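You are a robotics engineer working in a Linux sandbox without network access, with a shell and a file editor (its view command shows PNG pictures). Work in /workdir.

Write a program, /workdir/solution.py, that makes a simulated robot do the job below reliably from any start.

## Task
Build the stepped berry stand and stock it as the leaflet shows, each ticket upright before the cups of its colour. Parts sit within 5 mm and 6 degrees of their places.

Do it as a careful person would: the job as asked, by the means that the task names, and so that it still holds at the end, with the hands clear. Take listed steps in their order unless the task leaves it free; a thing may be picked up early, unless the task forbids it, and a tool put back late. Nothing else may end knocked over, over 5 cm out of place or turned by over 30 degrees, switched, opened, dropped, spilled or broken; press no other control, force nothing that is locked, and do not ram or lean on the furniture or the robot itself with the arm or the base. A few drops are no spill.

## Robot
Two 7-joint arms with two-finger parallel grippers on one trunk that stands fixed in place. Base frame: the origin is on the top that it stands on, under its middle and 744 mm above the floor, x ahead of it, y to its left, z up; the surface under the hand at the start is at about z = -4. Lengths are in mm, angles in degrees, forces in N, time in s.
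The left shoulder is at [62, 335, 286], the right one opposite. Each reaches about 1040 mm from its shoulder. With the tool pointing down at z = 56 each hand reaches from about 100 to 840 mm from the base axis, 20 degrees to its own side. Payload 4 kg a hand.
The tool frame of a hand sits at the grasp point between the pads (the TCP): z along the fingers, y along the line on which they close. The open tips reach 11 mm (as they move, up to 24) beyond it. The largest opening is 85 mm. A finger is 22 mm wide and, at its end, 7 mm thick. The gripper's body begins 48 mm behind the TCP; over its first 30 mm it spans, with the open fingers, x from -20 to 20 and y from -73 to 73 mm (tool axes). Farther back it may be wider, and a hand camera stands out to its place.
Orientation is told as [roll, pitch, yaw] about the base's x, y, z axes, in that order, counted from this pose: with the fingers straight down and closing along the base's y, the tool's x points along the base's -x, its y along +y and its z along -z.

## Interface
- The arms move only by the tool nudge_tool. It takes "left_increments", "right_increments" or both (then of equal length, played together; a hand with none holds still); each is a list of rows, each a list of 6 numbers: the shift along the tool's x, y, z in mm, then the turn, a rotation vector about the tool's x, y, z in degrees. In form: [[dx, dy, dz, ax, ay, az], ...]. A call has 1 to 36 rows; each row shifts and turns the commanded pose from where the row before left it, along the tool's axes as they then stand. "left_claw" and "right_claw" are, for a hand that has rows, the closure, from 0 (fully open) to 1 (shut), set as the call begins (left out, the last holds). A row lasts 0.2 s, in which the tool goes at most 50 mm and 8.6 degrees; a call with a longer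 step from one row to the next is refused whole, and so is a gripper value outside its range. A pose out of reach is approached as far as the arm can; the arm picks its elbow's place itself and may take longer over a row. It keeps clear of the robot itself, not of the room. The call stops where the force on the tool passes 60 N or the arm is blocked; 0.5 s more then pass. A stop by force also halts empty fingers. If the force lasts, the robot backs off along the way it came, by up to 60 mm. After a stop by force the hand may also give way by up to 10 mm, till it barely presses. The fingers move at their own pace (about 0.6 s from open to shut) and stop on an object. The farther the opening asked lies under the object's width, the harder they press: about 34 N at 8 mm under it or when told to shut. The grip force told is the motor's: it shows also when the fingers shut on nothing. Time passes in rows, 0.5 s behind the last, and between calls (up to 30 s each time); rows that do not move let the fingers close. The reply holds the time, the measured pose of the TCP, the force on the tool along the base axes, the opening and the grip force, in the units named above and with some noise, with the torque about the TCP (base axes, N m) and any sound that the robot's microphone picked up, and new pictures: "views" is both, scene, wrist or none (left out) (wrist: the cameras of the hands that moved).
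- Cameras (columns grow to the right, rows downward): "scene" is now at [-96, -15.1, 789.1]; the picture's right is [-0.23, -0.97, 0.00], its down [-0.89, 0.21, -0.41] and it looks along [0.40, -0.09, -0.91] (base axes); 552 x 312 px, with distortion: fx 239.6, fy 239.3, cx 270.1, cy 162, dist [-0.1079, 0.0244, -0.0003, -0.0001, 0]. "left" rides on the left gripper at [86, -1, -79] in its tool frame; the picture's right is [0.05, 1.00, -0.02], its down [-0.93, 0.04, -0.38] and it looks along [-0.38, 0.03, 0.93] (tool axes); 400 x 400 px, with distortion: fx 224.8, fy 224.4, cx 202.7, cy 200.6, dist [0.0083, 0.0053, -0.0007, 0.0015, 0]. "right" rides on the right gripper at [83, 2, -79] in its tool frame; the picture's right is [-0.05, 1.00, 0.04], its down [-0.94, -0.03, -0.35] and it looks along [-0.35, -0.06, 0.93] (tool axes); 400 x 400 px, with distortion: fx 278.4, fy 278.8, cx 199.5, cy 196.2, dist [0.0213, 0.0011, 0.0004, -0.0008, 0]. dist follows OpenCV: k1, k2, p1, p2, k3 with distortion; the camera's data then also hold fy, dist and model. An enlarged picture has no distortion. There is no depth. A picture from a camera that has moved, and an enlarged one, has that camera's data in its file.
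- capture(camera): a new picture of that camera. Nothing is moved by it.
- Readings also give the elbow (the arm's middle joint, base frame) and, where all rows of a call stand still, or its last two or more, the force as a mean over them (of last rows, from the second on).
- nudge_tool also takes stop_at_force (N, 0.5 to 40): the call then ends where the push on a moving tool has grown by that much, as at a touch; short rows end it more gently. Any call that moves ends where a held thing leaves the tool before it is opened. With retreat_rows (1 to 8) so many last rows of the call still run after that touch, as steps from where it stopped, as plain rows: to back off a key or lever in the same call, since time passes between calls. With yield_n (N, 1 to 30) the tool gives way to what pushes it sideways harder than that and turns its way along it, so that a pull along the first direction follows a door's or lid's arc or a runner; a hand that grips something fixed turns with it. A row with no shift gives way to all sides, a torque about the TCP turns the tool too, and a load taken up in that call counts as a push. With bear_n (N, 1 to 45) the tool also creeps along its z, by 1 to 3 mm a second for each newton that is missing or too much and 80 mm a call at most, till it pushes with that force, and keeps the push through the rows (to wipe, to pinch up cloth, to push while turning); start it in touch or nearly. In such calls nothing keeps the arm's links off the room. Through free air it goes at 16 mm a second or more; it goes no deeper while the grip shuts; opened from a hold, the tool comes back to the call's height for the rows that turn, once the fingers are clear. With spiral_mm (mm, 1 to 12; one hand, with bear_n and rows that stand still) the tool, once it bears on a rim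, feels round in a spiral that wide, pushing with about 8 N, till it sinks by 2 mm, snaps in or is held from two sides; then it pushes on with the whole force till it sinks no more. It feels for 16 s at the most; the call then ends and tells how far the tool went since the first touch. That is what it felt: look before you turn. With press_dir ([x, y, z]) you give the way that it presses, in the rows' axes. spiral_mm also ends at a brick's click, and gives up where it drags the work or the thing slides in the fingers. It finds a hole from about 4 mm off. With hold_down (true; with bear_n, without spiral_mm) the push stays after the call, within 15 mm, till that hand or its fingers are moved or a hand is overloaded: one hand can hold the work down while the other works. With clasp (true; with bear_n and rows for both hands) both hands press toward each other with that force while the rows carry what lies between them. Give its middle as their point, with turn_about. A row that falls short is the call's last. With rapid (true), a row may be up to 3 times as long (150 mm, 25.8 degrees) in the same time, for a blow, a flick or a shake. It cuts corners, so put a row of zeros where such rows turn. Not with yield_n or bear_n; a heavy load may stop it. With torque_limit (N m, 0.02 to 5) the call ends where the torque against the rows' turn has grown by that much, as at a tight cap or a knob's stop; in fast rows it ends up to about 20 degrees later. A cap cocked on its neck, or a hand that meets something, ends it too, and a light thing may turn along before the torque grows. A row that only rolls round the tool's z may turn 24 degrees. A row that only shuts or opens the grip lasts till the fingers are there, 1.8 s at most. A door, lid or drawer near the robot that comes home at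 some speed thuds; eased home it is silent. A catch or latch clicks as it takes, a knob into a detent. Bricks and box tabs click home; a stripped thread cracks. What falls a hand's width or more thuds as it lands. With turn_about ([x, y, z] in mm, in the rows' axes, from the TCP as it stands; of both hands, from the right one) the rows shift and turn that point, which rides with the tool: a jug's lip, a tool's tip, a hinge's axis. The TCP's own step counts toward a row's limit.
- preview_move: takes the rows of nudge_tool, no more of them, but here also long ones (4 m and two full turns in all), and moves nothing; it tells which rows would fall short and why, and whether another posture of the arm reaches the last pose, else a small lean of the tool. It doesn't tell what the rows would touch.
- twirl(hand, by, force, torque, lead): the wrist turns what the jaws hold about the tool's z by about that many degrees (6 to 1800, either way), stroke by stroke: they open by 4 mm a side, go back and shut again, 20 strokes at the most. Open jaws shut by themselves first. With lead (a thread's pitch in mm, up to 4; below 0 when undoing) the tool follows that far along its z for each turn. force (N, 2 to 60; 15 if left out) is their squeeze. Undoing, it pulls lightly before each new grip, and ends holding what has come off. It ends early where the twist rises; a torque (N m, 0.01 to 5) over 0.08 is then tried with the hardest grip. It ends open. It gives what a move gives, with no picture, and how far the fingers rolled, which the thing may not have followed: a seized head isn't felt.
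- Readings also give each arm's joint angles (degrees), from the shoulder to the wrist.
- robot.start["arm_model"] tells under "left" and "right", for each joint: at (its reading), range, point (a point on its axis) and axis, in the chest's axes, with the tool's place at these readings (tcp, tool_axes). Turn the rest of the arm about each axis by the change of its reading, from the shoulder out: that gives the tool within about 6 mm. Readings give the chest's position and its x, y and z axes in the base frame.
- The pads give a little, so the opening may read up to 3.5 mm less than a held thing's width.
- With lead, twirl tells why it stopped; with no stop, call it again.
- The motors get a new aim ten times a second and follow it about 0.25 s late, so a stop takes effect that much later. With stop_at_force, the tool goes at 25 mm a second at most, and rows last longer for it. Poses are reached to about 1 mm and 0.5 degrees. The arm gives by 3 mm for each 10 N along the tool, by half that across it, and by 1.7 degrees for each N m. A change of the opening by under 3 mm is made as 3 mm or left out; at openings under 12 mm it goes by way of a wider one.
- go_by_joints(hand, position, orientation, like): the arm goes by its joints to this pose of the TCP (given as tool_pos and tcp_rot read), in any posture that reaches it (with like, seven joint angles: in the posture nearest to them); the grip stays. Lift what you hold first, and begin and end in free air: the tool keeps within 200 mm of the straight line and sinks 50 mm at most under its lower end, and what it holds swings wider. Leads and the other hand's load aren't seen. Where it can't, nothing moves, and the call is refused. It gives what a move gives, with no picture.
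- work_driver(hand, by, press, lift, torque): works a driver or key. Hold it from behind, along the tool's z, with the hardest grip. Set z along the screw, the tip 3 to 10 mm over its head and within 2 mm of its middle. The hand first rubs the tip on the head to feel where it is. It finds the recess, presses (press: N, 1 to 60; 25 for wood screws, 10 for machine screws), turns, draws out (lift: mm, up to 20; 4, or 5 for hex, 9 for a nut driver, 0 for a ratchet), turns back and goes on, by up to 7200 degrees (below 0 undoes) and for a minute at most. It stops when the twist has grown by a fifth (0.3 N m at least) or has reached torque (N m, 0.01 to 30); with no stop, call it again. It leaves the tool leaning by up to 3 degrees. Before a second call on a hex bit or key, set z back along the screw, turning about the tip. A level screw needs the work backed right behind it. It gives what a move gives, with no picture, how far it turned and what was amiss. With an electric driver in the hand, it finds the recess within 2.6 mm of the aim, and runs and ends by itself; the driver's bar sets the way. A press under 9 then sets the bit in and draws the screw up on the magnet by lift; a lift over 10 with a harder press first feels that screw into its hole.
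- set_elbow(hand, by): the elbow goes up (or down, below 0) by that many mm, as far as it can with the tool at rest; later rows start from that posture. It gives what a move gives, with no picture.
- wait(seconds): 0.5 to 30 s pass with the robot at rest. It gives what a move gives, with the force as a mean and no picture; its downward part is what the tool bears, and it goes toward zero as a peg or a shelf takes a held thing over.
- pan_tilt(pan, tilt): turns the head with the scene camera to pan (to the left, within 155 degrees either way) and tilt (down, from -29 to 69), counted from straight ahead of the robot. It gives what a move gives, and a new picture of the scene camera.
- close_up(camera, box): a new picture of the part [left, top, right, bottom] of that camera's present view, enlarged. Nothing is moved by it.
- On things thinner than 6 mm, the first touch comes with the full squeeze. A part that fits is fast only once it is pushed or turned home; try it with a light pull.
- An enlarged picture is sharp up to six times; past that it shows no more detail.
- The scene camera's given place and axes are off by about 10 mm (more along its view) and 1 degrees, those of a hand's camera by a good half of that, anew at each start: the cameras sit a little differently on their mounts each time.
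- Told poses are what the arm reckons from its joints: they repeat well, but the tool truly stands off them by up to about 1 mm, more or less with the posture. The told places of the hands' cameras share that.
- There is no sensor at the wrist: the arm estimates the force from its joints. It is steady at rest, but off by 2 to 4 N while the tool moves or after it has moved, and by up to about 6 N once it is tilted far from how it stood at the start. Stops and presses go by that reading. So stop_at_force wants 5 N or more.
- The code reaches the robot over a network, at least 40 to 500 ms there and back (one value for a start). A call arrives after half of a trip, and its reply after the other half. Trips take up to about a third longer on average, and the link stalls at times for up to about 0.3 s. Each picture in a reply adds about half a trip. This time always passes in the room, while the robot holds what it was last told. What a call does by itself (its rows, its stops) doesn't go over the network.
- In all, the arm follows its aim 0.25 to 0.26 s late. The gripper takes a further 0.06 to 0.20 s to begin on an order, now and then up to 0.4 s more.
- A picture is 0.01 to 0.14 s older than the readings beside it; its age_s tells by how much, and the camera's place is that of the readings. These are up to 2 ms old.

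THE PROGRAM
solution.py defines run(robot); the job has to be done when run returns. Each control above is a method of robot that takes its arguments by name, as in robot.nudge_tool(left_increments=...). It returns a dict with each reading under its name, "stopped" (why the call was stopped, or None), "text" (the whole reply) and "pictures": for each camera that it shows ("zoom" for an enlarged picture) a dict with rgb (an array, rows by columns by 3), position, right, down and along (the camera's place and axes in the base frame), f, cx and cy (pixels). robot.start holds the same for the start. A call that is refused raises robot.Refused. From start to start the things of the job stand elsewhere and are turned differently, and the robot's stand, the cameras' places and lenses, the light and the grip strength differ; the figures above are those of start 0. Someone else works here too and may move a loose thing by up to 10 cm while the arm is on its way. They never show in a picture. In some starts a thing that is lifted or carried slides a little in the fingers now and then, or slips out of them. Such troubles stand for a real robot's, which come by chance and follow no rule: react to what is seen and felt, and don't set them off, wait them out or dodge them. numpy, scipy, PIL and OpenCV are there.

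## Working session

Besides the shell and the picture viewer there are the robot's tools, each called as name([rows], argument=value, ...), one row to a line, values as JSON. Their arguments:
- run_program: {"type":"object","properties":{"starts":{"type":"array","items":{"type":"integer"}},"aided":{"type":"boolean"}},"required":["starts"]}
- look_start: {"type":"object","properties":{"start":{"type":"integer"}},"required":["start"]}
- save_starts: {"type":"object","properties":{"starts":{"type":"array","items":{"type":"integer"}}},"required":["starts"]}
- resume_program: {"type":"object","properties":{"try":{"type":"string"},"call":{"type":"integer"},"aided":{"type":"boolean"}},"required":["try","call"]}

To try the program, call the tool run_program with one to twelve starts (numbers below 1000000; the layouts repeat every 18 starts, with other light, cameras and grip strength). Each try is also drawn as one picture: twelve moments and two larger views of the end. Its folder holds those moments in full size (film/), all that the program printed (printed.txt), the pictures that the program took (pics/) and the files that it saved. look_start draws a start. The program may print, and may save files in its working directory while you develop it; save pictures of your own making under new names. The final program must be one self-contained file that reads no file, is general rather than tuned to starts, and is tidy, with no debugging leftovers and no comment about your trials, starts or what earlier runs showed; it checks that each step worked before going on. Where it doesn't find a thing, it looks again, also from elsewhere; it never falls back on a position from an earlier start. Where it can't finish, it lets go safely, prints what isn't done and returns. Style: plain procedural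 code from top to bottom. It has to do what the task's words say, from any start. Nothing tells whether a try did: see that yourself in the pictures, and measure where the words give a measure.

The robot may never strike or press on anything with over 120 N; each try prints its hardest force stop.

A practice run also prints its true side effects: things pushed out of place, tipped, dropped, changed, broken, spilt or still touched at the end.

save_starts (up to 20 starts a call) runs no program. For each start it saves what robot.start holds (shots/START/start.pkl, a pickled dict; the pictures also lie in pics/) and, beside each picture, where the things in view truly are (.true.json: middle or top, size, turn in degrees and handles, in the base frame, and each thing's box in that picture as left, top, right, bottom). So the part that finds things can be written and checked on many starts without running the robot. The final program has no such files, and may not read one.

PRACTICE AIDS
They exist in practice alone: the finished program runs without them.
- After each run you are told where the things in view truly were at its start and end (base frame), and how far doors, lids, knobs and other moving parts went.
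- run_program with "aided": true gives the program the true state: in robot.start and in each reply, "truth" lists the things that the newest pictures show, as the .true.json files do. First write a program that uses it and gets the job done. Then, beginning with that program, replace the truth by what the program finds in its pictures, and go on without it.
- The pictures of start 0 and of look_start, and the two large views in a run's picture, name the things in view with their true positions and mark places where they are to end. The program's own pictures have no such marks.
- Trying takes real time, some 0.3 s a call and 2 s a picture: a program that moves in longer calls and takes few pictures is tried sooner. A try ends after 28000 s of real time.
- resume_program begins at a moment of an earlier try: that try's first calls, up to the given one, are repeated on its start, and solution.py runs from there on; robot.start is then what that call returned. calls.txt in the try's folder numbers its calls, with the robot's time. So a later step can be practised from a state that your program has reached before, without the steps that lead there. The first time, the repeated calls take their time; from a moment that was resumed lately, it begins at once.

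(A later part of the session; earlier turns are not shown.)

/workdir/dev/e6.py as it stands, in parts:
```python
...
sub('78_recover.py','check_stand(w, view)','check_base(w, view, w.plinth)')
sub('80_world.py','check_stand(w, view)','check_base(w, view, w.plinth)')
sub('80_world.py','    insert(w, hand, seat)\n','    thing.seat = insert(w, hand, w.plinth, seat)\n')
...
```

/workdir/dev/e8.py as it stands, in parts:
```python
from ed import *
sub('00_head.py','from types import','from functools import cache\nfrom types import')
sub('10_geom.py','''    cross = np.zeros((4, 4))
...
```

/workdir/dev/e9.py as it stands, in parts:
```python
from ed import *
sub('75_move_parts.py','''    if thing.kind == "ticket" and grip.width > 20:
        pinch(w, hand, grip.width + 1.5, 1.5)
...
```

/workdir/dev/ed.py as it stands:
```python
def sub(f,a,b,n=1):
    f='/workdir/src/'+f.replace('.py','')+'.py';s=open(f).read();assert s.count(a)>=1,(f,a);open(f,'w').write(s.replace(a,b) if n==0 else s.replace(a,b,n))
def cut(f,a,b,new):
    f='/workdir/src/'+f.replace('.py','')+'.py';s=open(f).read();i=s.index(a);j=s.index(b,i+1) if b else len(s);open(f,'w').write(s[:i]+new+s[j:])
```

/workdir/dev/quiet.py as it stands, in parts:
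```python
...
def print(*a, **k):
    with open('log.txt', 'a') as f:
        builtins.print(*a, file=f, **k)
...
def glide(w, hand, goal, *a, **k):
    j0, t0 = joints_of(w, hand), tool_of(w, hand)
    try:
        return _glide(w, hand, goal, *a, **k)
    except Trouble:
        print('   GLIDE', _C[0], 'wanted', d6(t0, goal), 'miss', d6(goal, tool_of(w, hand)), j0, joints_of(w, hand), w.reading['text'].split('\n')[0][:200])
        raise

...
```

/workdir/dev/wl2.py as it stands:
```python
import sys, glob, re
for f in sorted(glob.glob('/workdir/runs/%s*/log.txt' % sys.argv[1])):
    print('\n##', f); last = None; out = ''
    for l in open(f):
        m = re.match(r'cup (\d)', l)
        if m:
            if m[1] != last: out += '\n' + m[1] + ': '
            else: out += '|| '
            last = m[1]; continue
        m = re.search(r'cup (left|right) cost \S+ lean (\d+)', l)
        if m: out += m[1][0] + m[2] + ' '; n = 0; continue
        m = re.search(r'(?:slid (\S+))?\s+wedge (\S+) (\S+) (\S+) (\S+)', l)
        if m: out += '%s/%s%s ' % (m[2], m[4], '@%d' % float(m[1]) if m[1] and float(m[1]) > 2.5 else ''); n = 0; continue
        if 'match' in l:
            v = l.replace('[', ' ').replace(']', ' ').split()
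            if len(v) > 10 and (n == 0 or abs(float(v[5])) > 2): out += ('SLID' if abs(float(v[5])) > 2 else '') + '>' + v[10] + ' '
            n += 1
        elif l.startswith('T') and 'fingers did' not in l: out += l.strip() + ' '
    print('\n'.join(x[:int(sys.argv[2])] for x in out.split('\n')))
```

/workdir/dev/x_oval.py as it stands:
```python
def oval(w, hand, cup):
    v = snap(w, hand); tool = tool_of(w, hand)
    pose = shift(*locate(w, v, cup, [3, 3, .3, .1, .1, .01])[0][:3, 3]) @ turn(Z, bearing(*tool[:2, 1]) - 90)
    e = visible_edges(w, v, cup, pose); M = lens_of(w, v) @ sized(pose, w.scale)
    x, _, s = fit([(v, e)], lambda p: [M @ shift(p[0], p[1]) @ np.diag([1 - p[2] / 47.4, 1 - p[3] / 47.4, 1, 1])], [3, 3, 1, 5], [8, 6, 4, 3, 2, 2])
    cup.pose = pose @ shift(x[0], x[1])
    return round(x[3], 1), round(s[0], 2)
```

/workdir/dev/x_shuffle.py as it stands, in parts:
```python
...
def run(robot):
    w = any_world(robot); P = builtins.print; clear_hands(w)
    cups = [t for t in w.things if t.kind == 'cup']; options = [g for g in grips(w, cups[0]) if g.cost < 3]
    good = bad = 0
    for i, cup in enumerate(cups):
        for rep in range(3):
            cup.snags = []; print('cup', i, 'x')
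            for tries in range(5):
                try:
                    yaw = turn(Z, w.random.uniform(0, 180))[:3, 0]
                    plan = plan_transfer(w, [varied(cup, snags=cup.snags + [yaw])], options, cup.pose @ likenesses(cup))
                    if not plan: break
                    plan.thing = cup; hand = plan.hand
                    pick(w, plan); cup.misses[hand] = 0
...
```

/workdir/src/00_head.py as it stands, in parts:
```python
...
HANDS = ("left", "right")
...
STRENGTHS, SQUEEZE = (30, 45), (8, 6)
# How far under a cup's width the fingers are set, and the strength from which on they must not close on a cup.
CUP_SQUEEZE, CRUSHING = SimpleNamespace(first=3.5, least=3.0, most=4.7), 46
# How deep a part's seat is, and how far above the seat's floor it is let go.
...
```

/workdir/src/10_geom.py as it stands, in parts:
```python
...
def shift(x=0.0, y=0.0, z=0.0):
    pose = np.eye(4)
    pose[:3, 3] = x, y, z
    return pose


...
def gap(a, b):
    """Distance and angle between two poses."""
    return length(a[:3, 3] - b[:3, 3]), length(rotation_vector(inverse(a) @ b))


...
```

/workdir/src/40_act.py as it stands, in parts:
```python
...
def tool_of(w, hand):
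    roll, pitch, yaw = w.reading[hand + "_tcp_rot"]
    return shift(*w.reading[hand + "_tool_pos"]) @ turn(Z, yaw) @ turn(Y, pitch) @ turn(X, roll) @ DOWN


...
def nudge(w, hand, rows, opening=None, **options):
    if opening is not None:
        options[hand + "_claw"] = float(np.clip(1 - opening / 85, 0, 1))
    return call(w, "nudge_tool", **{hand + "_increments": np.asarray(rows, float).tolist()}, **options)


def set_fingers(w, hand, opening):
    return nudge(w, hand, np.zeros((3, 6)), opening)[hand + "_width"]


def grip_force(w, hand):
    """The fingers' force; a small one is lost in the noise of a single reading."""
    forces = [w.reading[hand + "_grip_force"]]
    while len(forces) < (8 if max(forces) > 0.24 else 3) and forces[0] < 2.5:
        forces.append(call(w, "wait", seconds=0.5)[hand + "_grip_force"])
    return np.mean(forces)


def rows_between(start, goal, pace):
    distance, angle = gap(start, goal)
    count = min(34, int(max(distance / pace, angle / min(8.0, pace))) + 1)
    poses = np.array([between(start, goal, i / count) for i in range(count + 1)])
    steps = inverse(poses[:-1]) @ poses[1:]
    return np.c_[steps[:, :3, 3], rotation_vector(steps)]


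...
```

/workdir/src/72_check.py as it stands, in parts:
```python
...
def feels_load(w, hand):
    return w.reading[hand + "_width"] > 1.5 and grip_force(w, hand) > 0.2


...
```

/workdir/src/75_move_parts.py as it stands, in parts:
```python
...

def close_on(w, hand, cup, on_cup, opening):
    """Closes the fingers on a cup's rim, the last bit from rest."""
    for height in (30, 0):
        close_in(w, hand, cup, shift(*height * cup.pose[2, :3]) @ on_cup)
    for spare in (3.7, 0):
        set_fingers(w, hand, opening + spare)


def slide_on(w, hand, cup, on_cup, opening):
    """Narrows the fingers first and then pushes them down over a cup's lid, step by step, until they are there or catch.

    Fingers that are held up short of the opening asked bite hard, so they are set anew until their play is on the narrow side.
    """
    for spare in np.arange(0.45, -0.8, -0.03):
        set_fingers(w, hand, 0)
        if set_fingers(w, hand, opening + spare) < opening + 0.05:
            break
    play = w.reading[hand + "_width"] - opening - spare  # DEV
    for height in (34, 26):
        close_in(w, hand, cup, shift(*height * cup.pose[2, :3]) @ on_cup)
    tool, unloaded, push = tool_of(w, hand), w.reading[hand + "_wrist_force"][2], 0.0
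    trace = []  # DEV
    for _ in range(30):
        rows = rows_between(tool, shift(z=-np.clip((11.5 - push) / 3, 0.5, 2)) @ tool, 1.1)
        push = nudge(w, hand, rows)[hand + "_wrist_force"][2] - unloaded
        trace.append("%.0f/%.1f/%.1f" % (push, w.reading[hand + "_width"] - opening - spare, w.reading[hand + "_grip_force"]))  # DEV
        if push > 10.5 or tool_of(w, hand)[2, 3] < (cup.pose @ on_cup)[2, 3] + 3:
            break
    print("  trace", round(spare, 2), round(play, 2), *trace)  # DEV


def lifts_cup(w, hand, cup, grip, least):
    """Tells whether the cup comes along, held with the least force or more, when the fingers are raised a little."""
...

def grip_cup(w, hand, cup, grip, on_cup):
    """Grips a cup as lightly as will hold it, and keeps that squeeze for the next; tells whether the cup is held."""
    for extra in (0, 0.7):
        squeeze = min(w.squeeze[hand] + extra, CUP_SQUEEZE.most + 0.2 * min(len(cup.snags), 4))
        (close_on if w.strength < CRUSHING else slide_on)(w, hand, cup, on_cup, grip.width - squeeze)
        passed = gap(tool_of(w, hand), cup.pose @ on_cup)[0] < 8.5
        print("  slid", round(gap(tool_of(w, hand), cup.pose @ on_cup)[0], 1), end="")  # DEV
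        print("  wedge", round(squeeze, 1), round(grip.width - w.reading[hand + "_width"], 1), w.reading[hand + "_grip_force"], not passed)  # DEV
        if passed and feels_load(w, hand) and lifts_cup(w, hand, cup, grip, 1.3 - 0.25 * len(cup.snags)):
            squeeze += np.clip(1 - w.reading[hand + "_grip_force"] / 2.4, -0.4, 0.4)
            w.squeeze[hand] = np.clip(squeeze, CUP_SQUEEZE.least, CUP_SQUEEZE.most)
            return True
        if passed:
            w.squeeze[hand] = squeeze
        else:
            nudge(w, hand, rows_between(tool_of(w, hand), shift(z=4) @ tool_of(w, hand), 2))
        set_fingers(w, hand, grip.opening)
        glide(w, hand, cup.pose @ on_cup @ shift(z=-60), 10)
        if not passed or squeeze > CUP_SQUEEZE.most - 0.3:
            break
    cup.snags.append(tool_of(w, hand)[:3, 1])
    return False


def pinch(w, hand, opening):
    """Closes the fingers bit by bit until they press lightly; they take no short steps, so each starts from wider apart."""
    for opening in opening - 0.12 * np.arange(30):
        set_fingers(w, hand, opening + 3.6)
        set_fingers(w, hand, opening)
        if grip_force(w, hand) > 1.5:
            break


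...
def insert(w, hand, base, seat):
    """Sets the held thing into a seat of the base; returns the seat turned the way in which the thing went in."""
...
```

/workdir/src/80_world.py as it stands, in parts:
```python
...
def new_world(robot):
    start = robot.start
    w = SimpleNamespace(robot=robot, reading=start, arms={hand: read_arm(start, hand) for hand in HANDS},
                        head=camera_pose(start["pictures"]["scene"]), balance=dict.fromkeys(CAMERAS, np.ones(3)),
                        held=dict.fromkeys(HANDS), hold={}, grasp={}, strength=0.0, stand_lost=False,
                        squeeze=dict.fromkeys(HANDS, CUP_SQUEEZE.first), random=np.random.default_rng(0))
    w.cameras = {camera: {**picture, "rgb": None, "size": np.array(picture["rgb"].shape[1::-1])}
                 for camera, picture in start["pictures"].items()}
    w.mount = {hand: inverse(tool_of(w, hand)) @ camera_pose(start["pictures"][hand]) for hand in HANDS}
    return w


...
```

```bash
cd /workdir && cat > /tmp/e.py <<'EOF'
import sys; sys.path.insert(0,'dev')
from ed import *
cut('75_move_parts.py','def close_on(','def slide_on(','')
cut('75_move_parts.py','def grip_cup(','def pinch(','''def grip_cup(w, hand, cup, grip, on_cup):
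    """Grips a cup as lightly as will hold it and tells whether it is held; the stiffer it feels, the less the next is squeezed."""
    for _ in range(2):
        slide_on(w, hand, cup, on_cup, grip.width - w.squeeze)
        passed, force = gap(tool_of(w, hand), cup.pose @ on_cup)[0] < 8.5, grip_force(w, hand)
        print("  slid", round(gap(tool_of(w, hand), cup.pose @ on_cup)[0], 1), end="")  # DEV
        print("  wedge", round(w.squeeze, 1), round(grip.width - w.reading[hand + "_width"], 1), round(force, 1), not passed)  # DEV
        held = passed and feels_load(w, hand) and lifts_cup(w, hand, cup, grip, 1.3 - 0.25 * len(cup.snags))
        change = np.clip((7.2 - force - 1.2 * w.squeeze) / 3.5, *(-0.8, 0.4) if held else (0.4, 0.7) if passed else (-0.8, -0.4))
        w.squeeze = np.clip(w.squeeze + change, CUP_SQUEEZE.least, CUP_SQUEEZE.most + 0.2 * min(len(cup.snags), 4))
        if held:
            return True
        if not passed:
            nudge(w, hand, rows_between(tool_of(w, hand), shift(z=4) @ tool_of(w, hand), 2))
        set_fingers(w, hand, grip.opening)
        glide(w, hand, cup.pose @ on_cup @ shift(z=-60), 10)
    cup.snags.append(tool_of(w, hand)[:3, 1])
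    return False


''')
sub('00_head.py','''# How far under a cup's width the fingers are set, and the strength from which on they must not close on a cup.
CUP_SQUEEZE, CRUSHING = SimpleNamespace(first=3.5, least=3.0, most=4.7), 46''','''# How far under a cup's width the fingers are set before they slide onto it; closing them on it would dent it.
CUP_SQUEEZE = SimpleNamespace(first=3.3, least=1.8, most=4.7)''')
sub('80_world.py','squeeze=dict.fromkeys(HANDS, CUP_SQUEEZE.first)','squeeze=CUP_SQUEEZE.first')
EOF
python3 /tmp/e.py && cat dev/ed.py && sed -i 's/for rep in range(3):/for rep in range(2):/' dev/x_shuffle.py && dev/build.sh dev/quiet.py dev/x_load.py dev/x_oval.py dev/x_shuffle.py && python3 dev/lint.py | grep undef; python3 -c "import solution"; cat src/72_check.py
```

```text
def sub(f,a,b,n=1):
    f='/workdir/src/'+f.replace('.py','')+'.py';s=open(f).read();assert s.count(a)>=1,(f,a);open(f,'w').write(s.replace(a,b) if n==0 else s.replace(a,b,n))
def cut(f,a,b,new):
    f='/workdir/src/'+f.replace('.py','')+'.py';s=open(f).read();i=s.index(a);j=s.index(b,i+1) if b else len(s);open(f,'w').write(s[:i]+new+s[j:])
# ---------------------------------------------------------------- checking by sight

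def seated(w):
    return [thing for thing in w.things if thing.seat is not None]


def loose(w):
    return [thing for thing in w.things[1:] if thing.seat is None]


def lose(w, thing):
    thing.last_seen, thing.pose, thing.seat = middle_of(w, thing, thing.pose), None, None


def whole_stand(w):
    """The plinth and all that sits on it as one thing."""
    edges, core = [w.plinth.edges], [w.plinth.core]
    for part in seated(w):
        seat = sized(np.eye(4), 1 / w.scale) @ sized(part.seat, w.scale)
        edges.append(moved_edges(part.edges, seat))
        core.append(moved(part.blocks, seat))
    return varied(w.plinth, edges=np.vstack(edges), core=np.vstack(core))


def set_base(w, base, pose, leeway=0.0):
    """Notes a new place of the plinth, with all that sits on it, or of a slot; its anchor follows to within the leeway."""
    base.pose = shift(*pose[:2, 3], base.pose[2, 3]) @ turn(Z, yaw_of(pose))
    distance, angle = gap(base.pose, base.anchor)
    base.anchor = between(base.pose, base.anchor, leeway / max(distance, 2 * angle, leeway + 1e-6))
    for thing in seated(w):
        thing.pose = w.plinth.pose @ thing.seat


def overview(w):
    return snap_at(w, "scene", apply(w.plinth.pose, np.vstack([oblong(0, 0, z, 340, 290) for z in (0, 130)])))


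def check_base(w, view, base):
    """Updates the place of the stand or of a slot from a close view; returns the share of its outline that was seen.

    The fit starts from the anchor, so that the errors of poor views do not add up.
    """
    pose, support = refine(varied(w, things=loose(w)), [view], whole_stand(w) if base is w.plinth else base, base.anchor,
                           [1.2, 1.2, 1.2, 0.15, 0.15, 0.5], [8, 5, 3, 2, 2])
    print("  stand", d6(base.anchor, pose)[[0, 1, 2, 5]], round(support, 2))  # DEV
    if support < 0.25 or gap(pose, base.anchor)[0] > 5:
        return 0.0
    set_base(w, base, pose, 0.7)
    return support


def watch_stand(w, close):
    """Makes sure with the scene camera and a close view that the stand has not been moved."""
    view, stand, world = overview(w), whole_stand(w), varied(w, things=loose(w))
    pose, support = refine(world, [view], stand, stand.pose, [8, 8, 0.1, 0.01, 0.01, 3], [14, 12, 8, 5, 3, 2, 2])
    seen = support > 0.55 and len(visible_edges(world, view, stand, pose)) > 60
    print("  watch", d6(w.plinth.anchor, pose)[[0, 1, 5]], round(support, 2), len(visible_edges(world, view, stand, pose)))  # DEV
    if seen and sum(gap(pose, stand.anchor)) > 2:
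        set_base(w, w.plinth, pose)
    if check_base(w, close, w.plinth) < 0.55 and not seen:
        w.stand_lost = True
        raise Trouble("the stand is not seen where it was")


def check_loose(w, view, thing):
    """Updates the place of a thing that is about to be taken."""
    before = thing.pose
    pose, support = locate(w, view, thing, [3, 3, 0.3, 0.1, 0.1, 0.01 if thing.kind == "cup" and tilt_of(before) < 10 else 2])
    print("  loose", d6(before, pose)[[0, 1, 2, 5]], round(support, 2))  # DEV
    if support > TRUST[thing.kind]:
        thing.pose = pose
    elif not find_upright(w, view, thing, (before[:3, 3], 130)):
        lose(w, thing)
    if thing.pose is None or gap(before, thing.pose)[0] > 7:
        raise Trouble(f"the {thing.name} is not where it was")


def check_lean(w, thing):
    """Measures how a thing that was put into a wide groove has come to lean."""
    views = close_views(w, middle_of(w, thing, thing.pose), 250, ALL_ROUND)
    if views:
        thing.pose = best_match(w, views, thing, thing.pose @ turn(X, np.arange(-40, 41, 10)), ANYHOW)[0]
        print("  LEAN", tilt_of(thing.pose))  # DEV


def check_neighbours(w, view, thing, point):
    """Updates the places of the other loose things round the point, as far as the view shows them well."""
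    for other in loose(w):
        if other is thing or other.pose is None:
            continue
        spots = apply(sized(other.pose, w.scale), other.spots)
        shown = open_to(w, view, spots) & ~hidden(spots, eye_of(w, view), part_blocks(w, [other]), 0)
        if shown.mean() < 0.8 or length(spots - point).min() > 180:
            continue
        before = other.pose
        pose, trust = best_match(w, [view], other, [before], [4, 4, 0.1, 0.1, 0.1, 2])
        if trust > TRUST[other.kind]:
            other.pose = pose
        elif not find_upright(w, view, other, (before[:3, 3], 130)) and painted(w, view, other, before) < 0.5:
            lose(w, other)
        if other.pose is None or gap(before, other.pose)[0] > 7:
            raise Trouble(f"the {other.name} has been moved")


def check_seat(w, views, thing):
    """Tells whether a part sits where it belongs; if not, it counts as lost."""
    shown = sum(len(visible_edges(w, view, thing, thing.pose)) for view in views)
    pose, support = refine(w, views, thing, thing.pose, [2, 2, 2, 2, 2, 2], [8, 5, 3, 2, 2])
    distance, angle = misfit(thing, pose, thing.pose)
    print("  seat", thing.name, d6(thing.pose, pose), round(support, 2), shown)  # DEV
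    if shown > 11 * len(views) and (support < 0.35 or distance > 4.5 or angle > 5.5):
        lose(w, thing)
    return thing.seat is not None


# ---------------------------------------------------------------- watching what the fingers hold

def texture(view):
    logs = np.log(view.image + 12)
    return np.tanh((cv2.GaussianBlur(logs, (0, 0), 1.5) - cv2.GaussianBlur(logs, (0, 0), 5)) / 0.08)


def imprint(w, view, cup):
    """Points on the near side of a cup and the pattern that they show."""
    heights = np.r_[np.arange(4, 46, 3), np.arange(46, 62)]
    radii = np.interp(heights, [0, CUP.rim, 55, 62], [CUP.foot_radius, CUP.neck_radius, 16, 0])
    points = np.vstack([circle(0, 0, z, radius, int(2.5 * radius)) for z, radius in zip(heights, radii)]) * w.scale
    eye = apply(inverse(cup.pose), eye_of(w, view))
    points = points[(unit(points - np.minimum(points[:, 2:] + 2, 35) * Z) * unit(eye - points)).sum(1) > 0.2]
    return points, sample(texture(view), project(lens_of(w, view) @ cup.pose, points)).ravel()


def track_cup(w, view, tool, grasp, swing):
    """The slid and swung pose in which a held cup shows its imprint best, and how well it does."""
    pose, (points, pattern) = tool @ grasp.hold, grasp.imprint
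    pivot = shift(*apply(pose, CUP.rim * w.scale * Z)) @ turn(Z, bearing(*tool[:2, 1]) - 90)
    image, slide = texture(view), np.zeros(3)
    for ranges in ((np.arange(-6, 7, 2), np.arange(-12, 21, 1.5), swing + np.arange(-18, 19, 3)), 3 * [np.arange(-1.5, 1.6, 0.5)]):
        slides = slide + np.stack(np.meshgrid(*ranges), -1).reshape(-1, 3)
        poses = turn(Y, slides[:, 2])
        poses[:, 0, 3], poses[:, 2, 3] = slides[:, 0], -slides[:, 1]
        poses = pivot @ poses @ inverse(pivot) @ pose
        match = np.concatenate([unit(sample(image, project(lens_of(w, view) @ some, points)).reshape(len(some), -1)) @ unit(pattern)
                                for some in np.array_split(poses, 10)])
        best = np.argmax(match - np.abs(slides) @ [0.02, 0.005, 0.005])
        slide = slides[best]
    return poses[best], match[best]


def ends_in_place(w, view, thing, pose):
    """Tells whether the edges across a thin part are where the pose puts them; seen edge-on, they alone betray a slide."""
    edges = visible_edges(w, view, thing, pose)
    edges = edges[np.abs(edges[:, 4]) > 0.9]
    if len(edges) < 2:
        return True
    offset, strength = find_steps(view, *edge_pixels(lens_of(w, view) @ sized(pose, w.scale), edges), edges[:, 12:], 14)
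    return strength @ (np.abs(offset) < 3.2) > 0.4 * (strength + 0.01).sum()


def track_board(w, view, tool, grasp, thing):
    """The pose of a held flat part; notes in the grasp when it has slid."""
    axes = shift(*-tool[:3, 3]) @ tool
    steady, support = refine(w, [view], thing, tool @ grasp.hold, [0.4, 0.8, 0.3, 0.3, 0.15, 0.3], [3, 2, 2], axes)
    print("  board", round(support, 2), end="")  # DEV
    if grasp.edge_on:
        grasp.slid |= grasp.false_alarms < 2 and not ends_in_place(w, view, thing, steady)
        print(" SLID" * bool(grasp.slid), end="")  # DEV
        grasp.evidence += support ** 4
        grasp.hold = between(grasp.hold, inverse(tool) @ steady, support ** 4 / grasp.evidence)
        return tool @ grasp.hold
    slid, better = locate(w, view, thing, [3, 0.8, 3, 0.4, 4, 0.4], axes)
    if better < 0.4 or better < support + 0.05 or gap(slid, steady)[0] < 2.5 and support > 0.65:
        return steady
    print(" SLID", round(better, 2), end="")  # DEV
    grasp.hold = inverse(tool) @ slid
    return slid


def feels_load(w, hand):
    return w.reading[hand + "_width"] > 1.5 and grip_force(w, hand) > 0.2


def check_hold(w, hand):
    """Updates how the thing sits in the fingers; returns the view."""
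    view, thing, grasp = snap(w, hand), w.held[hand], w.grasp[hand]
    tool, pose = tool_of(w, hand), thing.pose
    if thing.kind == "cup":
        found, match = track_cup(w, view, tool, grasp, 0)
        if match < 0.45:
            found, match = max((track_cup(w, view, tool, grasp, swing) for swing in (0, -33, 33)), key=lambda pair: pair[1])
        print("  match", round(match, 2), end="")  # DEV
        pose = found if match > 0.33 else pose if feels_load(w, hand) else None
    else:
        pose = track_board(w, view, tool, grasp, thing) if feels_load(w, hand) else None
    if pose is None:
        w.held[hand] = None
        lose(w, thing)
        lost(w, hand)  # DEV
        raise Trouble(f"the {thing.name} slipped out")
    print("  held", d6(tool, pose @ inverse(w.hold[hand])), w.reading[hand + "_width"], w.reading[hand + "_grip_force"])  # DEV
    thing.pose, w.hold[hand] = pose, inverse(tool) @ pose
    return view


def measure_slide(w, hand):
    """Shows the scene camera the face of a part that the hand's camera sees edge-on, to measure how it is held."""
    thing, grasp, side = w.held[hand], w.grasp[hand], np.sign(w.arms[hand].shoulder[1])
    back_off(w, hand)
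    visit(w, hand, np.array([shift(*place) @ turn(Z, bearing(*(w.head[:2, 3] - place[:2])) - 90) @ turn(X, 35) @ turn(Z, spin) @ DOWN
                             for place in grid([240, 0], [421, 241], 60, [240, 300]) * [1, side, 1] for spin in (0, 180)]))
    close, tool = check_hold(w, hand), tool_of(w, hand)
    face, axes = snap_at(w, "scene", apply(thing.pose, thing.edges[:, :3] * 1.5 - 15 * Z)), shift(*-tool[:3, 3]) @ tool
    pose, support = locate(w, face, thing, [8, 0.5, 8, 0.3, 10, 0.3], axes)
    print("  MEASURE", d6(tool, pose @ inverse(w.hold[hand])), round(support, 2), end="")  # DEV
    if support > 0.5:
        pose = refine(w, [face, close], thing, pose, [3, 0.5, 3, 0.3, 3, 0.3], [6, 4, 3, 2, 2], axes)[0]
        pose = refine(w, [close], thing, pose, [2, 0.8, 0.2, 0.3, 0.1, 0.3], [5, 3, 2, 2], axes)[0]
        print("", d6(tool, pose @ inverse(w.hold[hand])))  # DEV
    if support > 0.5 and max(gap(pose, thing.pose)) > 1:
        thing.pose, grasp.evidence = pose, 0.2
        w.hold[hand] = grasp.hold = inverse(tool) @ pose
    else:
        grasp.false_alarms += 1
    grasp.slid = False
```

run_program(starts=[125,119,117,124,104,79], aided=true)

```text
start 125: the program ran to its end; ended at 3330 s after 2134 calls; force stops 0; side effects: bs gooseberry1 broken; picture: runs/058_start125/film.png
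truly, at the start (base frame, mm): grooved plinth middle [403.0, 43.0, 15.0], turned 174.0 degrees; stepped side middle [564.0, 348.0, 64.0], turned 91.0 degrees; stepped side middle [617.0, 349.0, 64.0], turned 91.0 degrees; cup tread middle [179.0, 373.0, 4.0], turned -96.0 degrees; cup tread middle [394.0, 390.0, 4.0], turned -107.0 degrees; cup tread middle [476.0, 358.0, 4.0], turned -102.0 degrees; cranberry cup middle [191.0, -391.0, 32.0], turned -169.0 degrees; cranberry cup middle [561.0, -329.0, 32.0], turned 24.0 degrees; cranberry cup middle [395.0, -466.0, 32.0], turned -22.0 degrees; cranberry ticket middle [423.0, -255.0, 22.0], turned -102.0 degrees; blueberry cup middle [286.0, -203.0, 32.0], turned 93.0 degrees; blueberry cup middle [182.0, -246.0, 32.0], turned 153.0 degrees; blueberry cup middle [269.0, -323.0, 32.0], turned 42.0 degrees; blueberry ticket middle [439.0, -178.0, 22.0], turned 78.0 degrees; gooseberry cup middle [103.0, 128.0, 32.0], turned -44.0 degrees; gooseberry cup middle [136.0, -166.0, 32.0], turned 90.0 degrees
truly, at the end (base frame, mm): grooved plinth middle [403.0, 43.0, 15.0], turned 174.0 degrees; stepped side middle [564.0, 348.0, 64.0], turned 91.0 degrees; stepped side middle [617.0, 349.0, 64.0], turned 91.0 degrees; cup tread middle [179.0, 373.0, 4.0], turned -96.0 degrees; cup tread middle [394.0, 390.0, 4.0], turned -107.0 degrees; cup tread middle [476.0, 358.0, 4.0], turned -102.0 degrees; cranberry cup middle [190.0, -388.0, 32.0], turned -170.0 degrees; cranberry cup middle [564.0, -328.0, 32.0], turned 28.0 degrees; cranberry cup middle [397.0, -464.0, 32.0], turned -24.0 degrees; cranberry ticket middle [423.0, -255.0, 22.0], turned -102.0 degrees; blueberry cup middle [277.0, -211.0, 32.0], turned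 92.0 degrees; blueberry cup middle [181.0, -249.0, 32.0], turned 155.0 degrees; blueberry cup middle [234.0, -316.0, 32.0], turned 42.0 degrees; blueberry ticket middle [439.0, -178.0, 22.0], turned 78.0 degrees; gooseberry cup middle [87.0, 126.0, 32.0], turned -45.0 degrees; gooseberry cup middle [90.0, -191.0, 10.0], turned 117.0 degrees
15 7

start 119: the program ran to its end; ended at 1956 s after 1301 calls; force stops 0; side effects: none; picture: runs/058_start119/film.png
truly, at the start (base frame, mm): grooved plinth middle [374.0, 53.0, 16.0], turned -93.0 degrees; stepped side middle [582.0, 306.0, 60.0], turned 59.0 degrees; stepped side middle [623.0, 281.0, 60.0], turned 59.0 degrees; cup tread middle [236.0, 362.0, 6.0], turned -109.0 degrees; cup tread middle [388.0, 347.0, 6.0], turned -100.0 degrees; cup tread middle [482.0, 354.0, 6.0], turned -98.0 degrees; cranberry cup middle [183.0, 77.0, 31.0], turned -113.0 degrees; cranberry cup middle [506.0, -227.0, 31.0], turned -33.0 degrees; cranberry cup middle [186.0, -325.0, 31.0], turned -126.0 degrees; cranberry ticket middle [430.0, -301.0, 23.0], turned -100.0 degrees; blueberry cup middle [267.0, -184.0, 31.0], turned -115.0 degrees; blueberry cup middle [560.0, -334.0, 31.0], turned 47.0 degrees; blueberry cup middle [178.0, -466.0, 31.0], turned -53.0 degrees; blueberry ticket middle [417.0, -372.0, 23.0], turned 80.0 degrees; gooseberry cup middle [128.0, -223.0, 31.0], turned 66.0 degrees; gooseberry cup middle [525.0, -67.0, 31.0], turned 157.0 degrees
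truly, at the end (base frame, mm): grooved plinth middle [374.0, 53.0, 16.0], turned -93.0 degrees; stepped side middle [582.0, 306.0, 60.0], turned 59.0 degrees; stepped side middle [623.0, 281.0, 60.0], turned 59.0 degrees; cup tread middle [236.0, 362.0, 6.0], turned -109.0 degrees; cup tread middle [388.0, 347.0, 6.0], turned -100.0 degrees; cup tread middle [482.0, 354.0, 6.0], turned -98.0 degrees; cranberry cup middle [184.0, 77.0, 31.0], turned -118.0 degrees; cranberry cup middle [498.0, -152.0, 31.0], turned -31.0 degrees; cranberry cup middle [185.0, -327.0, 31.0], turned -127.0 degrees; cranberry ticket middle [430.0, -301.0, 23.0], turned -100.0 degrees; blueberry cup middle [267.0, -186.0, 31.0], turned -115.0 degrees; blueberry cup middle [560.0, -335.0, 31.0], turned 53.0 degrees; blueberry cup middle [178.0, -467.0, 31.0], turned -58.0 degrees; blueberry ticket middle [417.0, -372.0, 23.0], turned 80.0 degrees; gooseberry cup middle [129.0, -225.0, 31.0], turned 70.0 degrees; gooseberry cup middle [525.0, -68.0, 31.0], turned 160.0 degrees
18 2

start 117: the program ran to its end; ended at 2974 s after 1961 calls; force stops 0; side effects: none; picture: runs/058_start117/film.png
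truly, at the start (base frame, mm): grooved plinth middle [294.0, 150.0, 14.0], turned -90.0 degrees; stepped side middle [496.0, 464.0, 61.0], turned 102.0 degrees; stepped side middle [545.0, 474.0, 61.0], turned 102.0 degrees; cup tread middle [118.0, 518.0, 4.0], turned -139.0 degrees; cup tread middle [286.0, 525.0, 4.0], turned -93.0 degrees; cup tread middle [387.0, 523.0, 4.0], turned -99.0 degrees; cranberry cup middle [123.0, 87.0, 30.0], turned -117.0 degrees; cranberry cup middle [217.0, -112.0, 30.0], turned -162.0 degrees; cranberry cup middle [567.0, -165.0, 30.0], turned -98.0 degrees; cranberry ticket middle [416.0, -132.0, 21.0], turned -91.0 degrees; blueberry cup middle [307.0, -75.0, 30.0], turned -162.0 degrees; blueberry cup middle [530.0, -277.0, 30.0], turned -33.0 degrees; blueberry cup middle [212.0, -281.0, 30.0], turned -98.0 degrees; blueberry ticket middle [417.0, -58.0, 21.0], turned 89.0 degrees; gooseberry cup middle [247.0, -216.0, 30.0], turned -10.0 degrees; gooseberry cup middle [524.0, -39.0, 30.0], turned -6.0 degrees
truly, at the end (base frame, mm): grooved plinth middle [294.0, 150.0, 14.0], turned -90.0 degrees; stepped side middle [496.0, 464.0, 61.0], turned 102.0 degrees; stepped side middle [545.0, 474.0, 61.0], turned 102.0 degrees; cup tread middle [118.0, 518.0, 4.0], turned -139.0 degrees; cup tread middle [286.0, 525.0, 4.0], turned -93.0 degrees; cup tread middle [387.0, 523.0, 4.0], turned -99.0 degrees; cranberry cup middle [125.0, 90.0, 31.0], turned -116.0 degrees; cranberry cup middle [215.0, -115.0, 31.0], turned -160.0 degrees; cranberry cup middle [571.0, -168.0, 31.0], turned -94.0 degrees; cranberry ticket middle [416.0, -132.0, 21.0], turned -91.0 degrees; blueberry cup middle [307.0, -77.0, 31.0], turned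 -164.0 degrees; blueberry cup middle [532.0, -278.0, 31.0], turned -32.0 degrees; blueberry cup middle [210.0, -285.0, 31.0], turned -97.0 degrees; blueberry ticket middle [417.0, -58.0, 21.0], turned 89.0 degrees; gooseberry cup middle [248.0, -218.0, 31.0], turned -17.0 degrees; gooseberry cup middle [527.0, -37.0, 31.0], turned -6.0 degrees
18 3

start 124: the program ran to its end; ended at 2102 s after 1396 calls; force stops 0; side effects: none; picture: runs/058_start124/film.png
truly, at the start (base frame, mm): grooved plinth middle [370.0, -90.0, 14.0], turned -98.0 degrees; stepped side middle [480.0, 193.0, 58.0], turned 73.0 degrees; stepped side middle [526.0, 179.0, 58.0], turned 73.0 degrees; cup tread middle [166.0, 105.0, 3.0], turned -83.0 degrees; cup tread middle [248.0, 241.0, 3.0], turned -95.0 degrees; cup tread middle [345.0, 262.0, 3.0], turned -94.0 degrees; cranberry cup middle [639.0, -342.0, 29.0], turned -46.0 degrees; cranberry cup middle [370.0, -373.0, 29.0], turned 46.0 degrees; cranberry cup middle [125.0, -71.0, 29.0], turned 34.0 degrees; cranberry ticket middle [471.0, -375.0, 20.0], turned -89.0 degrees; blueberry cup middle [605.0, -419.0, 29.0], turned 111.0 degrees; blueberry cup middle [269.0, -303.0, 29.0], turned 172.0 degrees; blueberry ticket middle [472.0, -446.0, 20.0], turned -89.0 degrees; gooseberry cup middle [181.0, -295.0, 29.0], turned -164.0 degrees; gooseberry cup middle [250.0, -426.0, 29.0], turned -126.0 degrees; gooseberry cup middle [27.0, -208.0, 29.0], turned 80.0 degrees
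truly, at the end (base frame, mm): grooved plinth middle [370.0, -90.0, 14.0], turned -98.0 degrees; stepped side middle [480.0, 193.0, 58.0], turned 73.0 degrees; stepped side middle [526.0, 179.0, 58.0], turned 73.0 degrees; cup tread middle [166.0, 105.0, 3.0], turned -83.0 degrees; cup tread middle [248.0, 241.0, 3.0], turned -95.0 degrees; cup tread middle [345.0, 262.0, 3.0], turned -94.0 degrees; cranberry cup middle [640.0, -344.0, 29.0], turned -48.0 degrees; cranberry cup middle [371.0, -374.0, 29.0], turned 48.0 degrees; cranberry cup middle [125.0, -70.0, 29.0], turned 39.0 degrees; cranberry ticket middle [471.0, -375.0, 20.0], turned -89.0 degrees; blueberry cup middle [245.0, -542.0, 29.0], turned 125.0 degrees; blueberry cup middle [606.0, -417.0, 29.0], turned 113.0 degrees; blueberry cup middle [269.0, -305.0, 29.0], turned 171.0 degrees; blueberry ticket middle [472.0, -446.0, 20.0], turned -89.0 degrees; gooseberry cup middle [171.0, -355.0, 29.0], turned -167.0 degrees; gooseberry cup middle [251.0, -427.0, 29.0], turned -128.0 degrees
18 2

start 104: the program ran to its end; ended at 1395 s after 1016 calls; force stops 0; side effects: none; picture: runs/058_start104/film.png
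truly, at the start (base frame, mm): grooved plinth middle [227.0, 125.0, 17.0], turned -5.0 degrees; stepped side middle [559.0, 425.0, 62.0], turned 76.0 degrees; stepped side middle [607.0, 413.0, 62.0], turned 76.0 degrees; cup tread middle [141.0, 432.0, 6.0], turned 2.0 degrees; cup tread middle [340.0, 444.0, 6.0], turned -98.0 degrees; cup tread middle [435.0, 375.0, 6.0], turned -105.0 degrees; cranberry cup middle [506.0, -23.0, 32.0], turned -2.0 degrees; cranberry cup middle [319.0, -313.0, 32.0], turned 157.0 degrees; cranberry cup middle [175.0, -92.0, 32.0], turned 164.0 degrees; cranberry ticket middle [427.0, -235.0, 23.0], turned -96.0 degrees; blueberry cup middle [410.0, 116.0, 32.0], turned 100.0 degrees; blueberry cup middle [184.0, -386.0, 32.0], turned -71.0 degrees; blueberry cup middle [416.0, -51.0, 32.0], turned 146.0 degrees; blueberry ticket middle [435.0, -163.0, 23.0], turned 84.0 degrees; gooseberry cup middle [261.0, -132.0, 32.0], turned 6.0 degrees; gooseberry cup middle [399.0, -423.0, 32.0], turned -131.0 degrees
truly, at the end (base frame, mm): grooved plinth middle [227.0, 125.0, 17.0], turned -5.0 degrees; stepped side middle [559.0, 425.0, 62.0], turned 76.0 degrees; stepped side middle [607.0, 413.0, 62.0], turned 76.0 degrees; cup tread middle [141.0, 432.0, 6.0], turned 2.0 degrees; cup tread middle [340.0, 444.0, 6.0], turned -98.0 degrees; cup tread middle [435.0, 375.0, 6.0], turned -105.0 degrees; cranberry cup middle [508.0, -23.0, 32.0], turned 2.0 degrees; cranberry cup middle [322.0, -314.0, 32.0], turned 163.0 degrees; cranberry cup middle [177.0, -93.0, 32.0], turned 162.0 degrees; cranberry ticket middle [427.0, -235.0, 23.0], turned -96.0 degrees; blueberry cup middle [412.0, 118.0, 32.0], turned 100.0 degrees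; blueberry cup middle [183.0, -389.0, 32.0], turned -73.0 degrees; blueberry cup middle [417.0, -50.0, 32.0], turned 143.0 degrees; blueberry ticket middle [435.0, -163.0, 23.0], turned 84.0 degrees; gooseberry cup middle [262.0, -133.0, 32.0], turned 6.0 degrees; gooseberry cup middle [399.0, -424.0, 32.0], turned -129.0 degrees
18 0

start 79: the program ran to its end; ended at 3604 s after 1974 calls; force stops 0; side effects: bs cranberry0 broken; picture: runs/058_start79/film.png
truly, at the start (base frame, mm): grooved plinth middle [368.0, -36.0, 8.0], turned -97.0 degrees; stepped side middle [561.0, 278.0, 58.0], turned 63.0 degrees; stepped side middle [608.0, 254.0, 58.0], turned 63.0 degrees; cup tread middle [201.0, 293.0, -3.0], turned 81.0 degrees; cup tread middle [319.0, 358.0, -3.0], turned -102.0 degrees; cup tread middle [445.0, 294.0, -3.0], turned -105.0 degrees; cranberry cup middle [177.0, -87.0, 26.0], turned 75.0 degrees; cranberry cup middle [353.0, -294.0, 26.0], turned -91.0 degrees; cranberry cup middle [265.0, -329.0, 26.0], turned 169.0 degrees; cranberry ticket middle [439.0, -354.0, 16.0], turned -99.0 degrees; blueberry cup middle [531.0, -307.0, 26.0], turned 112.0 degrees; blueberry cup middle [609.0, -430.0, 26.0], turned 5.0 degrees; blueberry cup middle [174.0, -217.0, 26.0], turned 99.0 degrees; blueberry ticket middle [427.0, -433.0, 16.0], turned 81.0 degrees; gooseberry cup middle [147.0, 110.0, 26.0], turned -50.0 degrees; gooseberry cup middle [154.0, -368.0, 26.0], turned 163.0 degrees
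truly, at the end (base frame, mm): grooved plinth middle [368.0, -36.0, 8.0], turned -97.0 degrees; stepped side middle [561.0, 278.0, 58.0], turned 63.0 degrees; stepped side middle [608.0, 254.0, 58.0], turned 63.0 degrees; cup tread middle [201.0, 293.0, -3.0], turned 81.0 degrees; cup tread middle [319.0, 358.0, -3.0], turned -102.0 degrees; cup tread middle [445.0, 294.0, -3.0], turned -105.0 degrees; cranberry cup middle [178.0, -88.0, 22.0], turned 69.0 degrees; cranberry cup middle [350.0, -294.0, 26.0], turned -93.0 degrees; cranberry cup middle [263.0, -331.0, 26.0], turned 167.0 degrees; cranberry ticket middle [439.0, -354.0, 16.0], turned -99.0 degrees; blueberry cup middle [531.0, -303.0, 26.0], turned 108.0 degrees; blueberry cup middle [607.0, -428.0, 26.0], turned -5.0 degrees; blueberry cup middle [172.0, -218.0, 26.0], turned 93.0 degrees; blueberry ticket middle [427.0, -433.0, 16.0], turned 81.0 degrees; gooseberry cup middle [146.0, 111.0, 26.0], turned -52.0 degrees; gooseberry cup middle [154.0, -368.0, 26.0], turned 163.0 degrees
16 5
```

```bash
cd /workdir && python3 dev/wl2.py 058 190; grep -h strength runs/058_start79/log.txt | tail -1; head -1 runs/058_start79/log.txt
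```

```text
## /workdir/runs/058_start104/log.txt

0: l0 3.3/3.1 >2.6 || l0 3.3/1.9 >1.9 
1: r12 3.7/3.3 >2.9 || r12 3.5/2.0@2 >1.5 
2: r0 3.8/3.9 >3.5 || r0 3.4/2.5 >1.4 
3: r0 3.6/3.7@3 >3.0 || r0 3.4/2.5 >2.1 
4: l0 3.6/1.7 >1.5 || l0 3.9/3.7@3 >3.1 
5: l0 3.6/3.3 >2.7 || l0 3.5/2.0 >1.0 
6: l0 3.8/3.7 >3.3 || l0 3.5/2.1 >1.9 
7: l12 3.7/3.4@2 >3.3 || l12 3.5/3.1 >2.1 
8: l24 3.5/2.2 >1.4 || l24 3.7/3.1@2 >2.7 

## /workdir/runs/058_start117/log.txt

0: r0 3.3/5.0@2 >3.0 || r0 2.8/5.1@18 2.4/3.6@2 >2.0 
1: r0 2.6/4.0 >2.4 || r0 2.6/4.0 >3.2 
2: l0 2.6/3.9@14 2.2/2.8 >1.4 || l12 2.6/6.6@16 1.9/1.7 >1.1 l0 2.6/3.9 >1.7 
3: l0 2.7/3.1 >1.7 || l0 2.9/5.4@15 2.4/1.9 >1.1 l12 3.1/5.0@2 >2.9 
4: l0 2.7/4.3@15 2.3/2.7 >1.1 || l0 2.7/4.3@3 >2.5 
5: r0 2.6/5.4@3 >3.4 || r0 2.2/3.4 >2.2 
6: r0 2.5/3.7@13 2.1/1.4 >0.6 l12 2.8/5.4@2 >2.8 || l12 2.4/4.1 >1.2 
7: l0 2.5/1.1 >1.1 3.2/4.9@2 >2.2 || l0 2.7/3.4 >1.9 
8: l0 2.9/5.6@18 2.3/4.6@2 >2.3 || l0 2.3/3.7 >1.5 

## /workdir/runs/058_start119/log.txt

0: r0 3.3/2.2 >1.9 || r0 3.6/3.9@12 3.2/2.9@12 l12 T red cup is n r12 2.8/1.5 >0.9 3.5/1.7 >1.5 
1: l24 3.8/2.6 >2.2 || l24 3.8/2.7 >1.9 
2: r0 3.8/2.7 >1.8 || r0 3.8/3.1 >2.0 
3: r0 3.7/2.1 >1.8 || r0 3.9/3.6 >3.1 
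4: l12 3.6/2.8 >2.4 || l12 3.6/2.7 >2.4 
5: l0 3.7/1.7@2 >1.6 || l0 4.0/2.8@2 >2.2 
6: l24 3.9/3.6@3 >2.3 || l12 3.6/2.5@3 >1.3 
7: l0 3.7/3.3@2 >3.0 || l0 3.5/2.8 >1.8 
8: l24 3.6/2.5 >1.6 || l24 3.7/3.0@2 >2.6 

## /workdir/runs/058_start124/log.txt

0: l0 3.3/10.5@14 2.5/4.9@2 >4.4 || l0 2.3/4.8@13 1.9/4.4@13 l0 1.8/4.1 >3.5 
1: l12 l24 2.1/3.9 >3.2 || l24 2.3/4.3@2 >3.4 
2: r0 2.3/2.8 >2.4 || r0 2.7/6.8@3 >6.1 
3: r12 1.9/4.2 >3.5 || r12 2.1/4.9@2 >4.2 
4: l12 2.1/4.7 >4.4 || l12 2.1/4.6 >3.9 
5: r12 2.1/3.4 >2.6 || r12 2.5/4.2 >3.5 
6: r12 2.5/6.2@2 >5.5 || r12 1.9/4.3 >3.4 
7: l24 2.1/5.4@3 >4.2 || l24 1.9/3.2@2 >2.6 
8: l0 2.3/5.3 >4.3 || l0 2.0/3.5@3 >2.2 

## /workdir/runs/058_start125/log.txt

0: r12 3.3/2.9 >1.2 || r0 3.4/1.9 >1.3 
1: r0 3.8/3.4 >1.3 || r0 3.6/3.2@14 3.2/4.1@13 l12 
2: l0 2.8/1.2 >0.8 3.5/1.9 >1.4 || l0 3.8/3.5@13 T blue cup is l0 3.4/3.0 >2.0 
3: r0 3.4/2.5@3 >1.4 || r0 3.6/1.7 >1.3 
4: r0 3.9/2.5@15 T green cup is r0 3.5/3.0 >1.3 || r0 3.5/1.7 >1.1 3.9/1.7 >1.0 r12 4.3/2.7 >1.3 
5: l0 4.1/3.0@14 l12 3.7/1.8 >1.0 4.1/2.4 >1.9 || l0 4.1/2.5 >1.9 
6: l24 4.0/2.9 >1.8 || l24 3.9/2.1 >1.2 
7: l0 4.0/3.7@13 
8: l12 3.6/2.6 >2.0 || l12 3.7/2.6@2 >1.4 

## /workdir/runs/058_start79/log.txt

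0: l0 3.3/1.1 SLID>1.3 3.9/1.4 >1.2 r12 4.3/3.5@3 >2.5 || r12 3.9/1.2 SLID>1.6 4.3/2.5@3 >1.9 
1: r12 4.2/4.1 >2.6 || r24 3.6/1.6 >1.6 4.0/1.8 >1.5 l24 4.4/4.7 >3.6 
2: r0 3.6/1.2 SLID>0.6 4.1/2.5 >1.2 || r0 4.0/2.6 >2.1 
3: l0 4.0/1.4 SLID>0.8 4.4/2.5 >1.7 || l0 4.2/4.7 >3.1 
4: r0 3.5/2.1 >1.8 || r0 3.7/2.7 >2.7 
5: r0 3.7/1.8 >1.1 4.1/3.7 >2.6 || r0 3.7/1.8@2 >1.3 
6: l0 4.0/6.5@9 3.2/3.5@9 l0 2.8/1.0 SLID>0.7 3.5/1.0@2 SLID>0.6 l12 4.1/3.6 >3.5 || l0 3.7/0.8 SLID>1.0 4.3/1.6@2 >1.4 r24 4.7/2.8 >1.9 
7: || 
8: l12 4.3/2.6@2 >1.9 || l12 4.1/2.2 >1.8 
/workdir/runs/043_start79 0.0 73.2
```

```bash
cd /workdir; awk '/^cup 7/,/^cup 8/' runs/058_start125/log.txt | cut -c1-420 | head -20; echo; grep -n -E "cup (left|right)" runs/058_start79/log.txt | awk '{print $1,$3,$7,$8,$9,$10}' | grep -E "17[6-9]\..* -8"; awk '/^cup 6/,/^cup 7/' runs/058_start79/log.txt | grep -E "trace|wedge|cup|^T" | cut -c1-420 | head -14
```

```text
cup 7 x
green cup left cost 3.6 lean 0 [ 136.2  -165.65   -3.83]
  loose [ 0.15 -0.1   0.05  0.  ] 0.84
  loose [-0.07 -0.28  0.05 -0.  ] 0.75
  loose [-0.2   0.18  0.03  0.  ] 0.63
  trace 0.09 -0.36 1/0.0/0.2 2/0.0/0.7 4/0.4/2.3 3/0.4/2.3 4/0.4/2.1 4/0.4/1.8 5/0.8/2.9 7/0.8/2.5 7/1.2/4.8 11/1.2/3.7
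  slid 13.5  wedge 4.0 2.7 3.7 True
  loose [-9.4  -7.48 -0.01 -0.  ] 0.17
  green cup 0.36T green cup is
cup 8 x

169:red left 0 [177.22 -87.13 -9.22]
180:red left 0 [176.26 -87. -9.11]
203:red left 0 [177.8 -86.32 -9.41]
216:red right 24 [176.01 -87.44 -9.6
cup 6 x
red cup left cost 4.0 lean 0 [177.22 -87.13  -9.22]
  trace 0.42 -0.43 1/-0.4/0.6 3/-0.1/1.3 1/-0.1/1.6 2/-0.1/1.9 1/-0.1/1.6 0/-0.1/1.8 -0/-0.1/2.4 -1/-0.1/3.3 7/0.7/3.8 6/0.5/4.8 1/0.5/4.5 13/0.7/6.5
  slid 9.0  wedge 4.0 2.9 6.5 True
  trace -0.33 -0.48 -0/-0.5/0.0 0/-0.5/0.0 -1/-0.5/0.1 0/-0.5/0.0 1/-0.2/0.0 2/-0.2/0.8 2/-0.2/1.4 6/-0.2/0.8 6/-0.2/1.4 18/-0.2/3.5
  slid 9.1  wedge 3.2 3.7 3.5 True
T fingers did 
red cup left cost 5.0 lean 0 [176.26 -87.    -9.11]
  trace 0.24 -0.35 1/-0.3/0.1 1/-0.3/0.1 2/-0.3/0.8 4/-0.3/1.2 3/-0.3/1.2 3/-0.3/1.3 4/-0.3/1.5 3/-0.3/2.0 4/-0.3/1.9 4/-0.3/1.0 3/-0.3/1.9 4/-0.3/1.5
  slid 1.7  wedge 2.8 2.9 1.0 False
  trace -0.06 -0.15 -0/-0.1/0.0 -0/-0.1/0.1 1/-0.1/0.2 3/0.5/1.6 2/0.5/1.3 1/-0.1/0.6 1/-0.1/1.0 1/0.5/1.6 1/0.5/1.9 2/0.5/1.7 2/0.5/1.6 1/-0.1/0.6
  slid 2.6  wedge 3.5 3.7 1.0 False
T fingers did 
red cup left cost 7.4 lean 12 [175.76 -86.07  -9.33]
```

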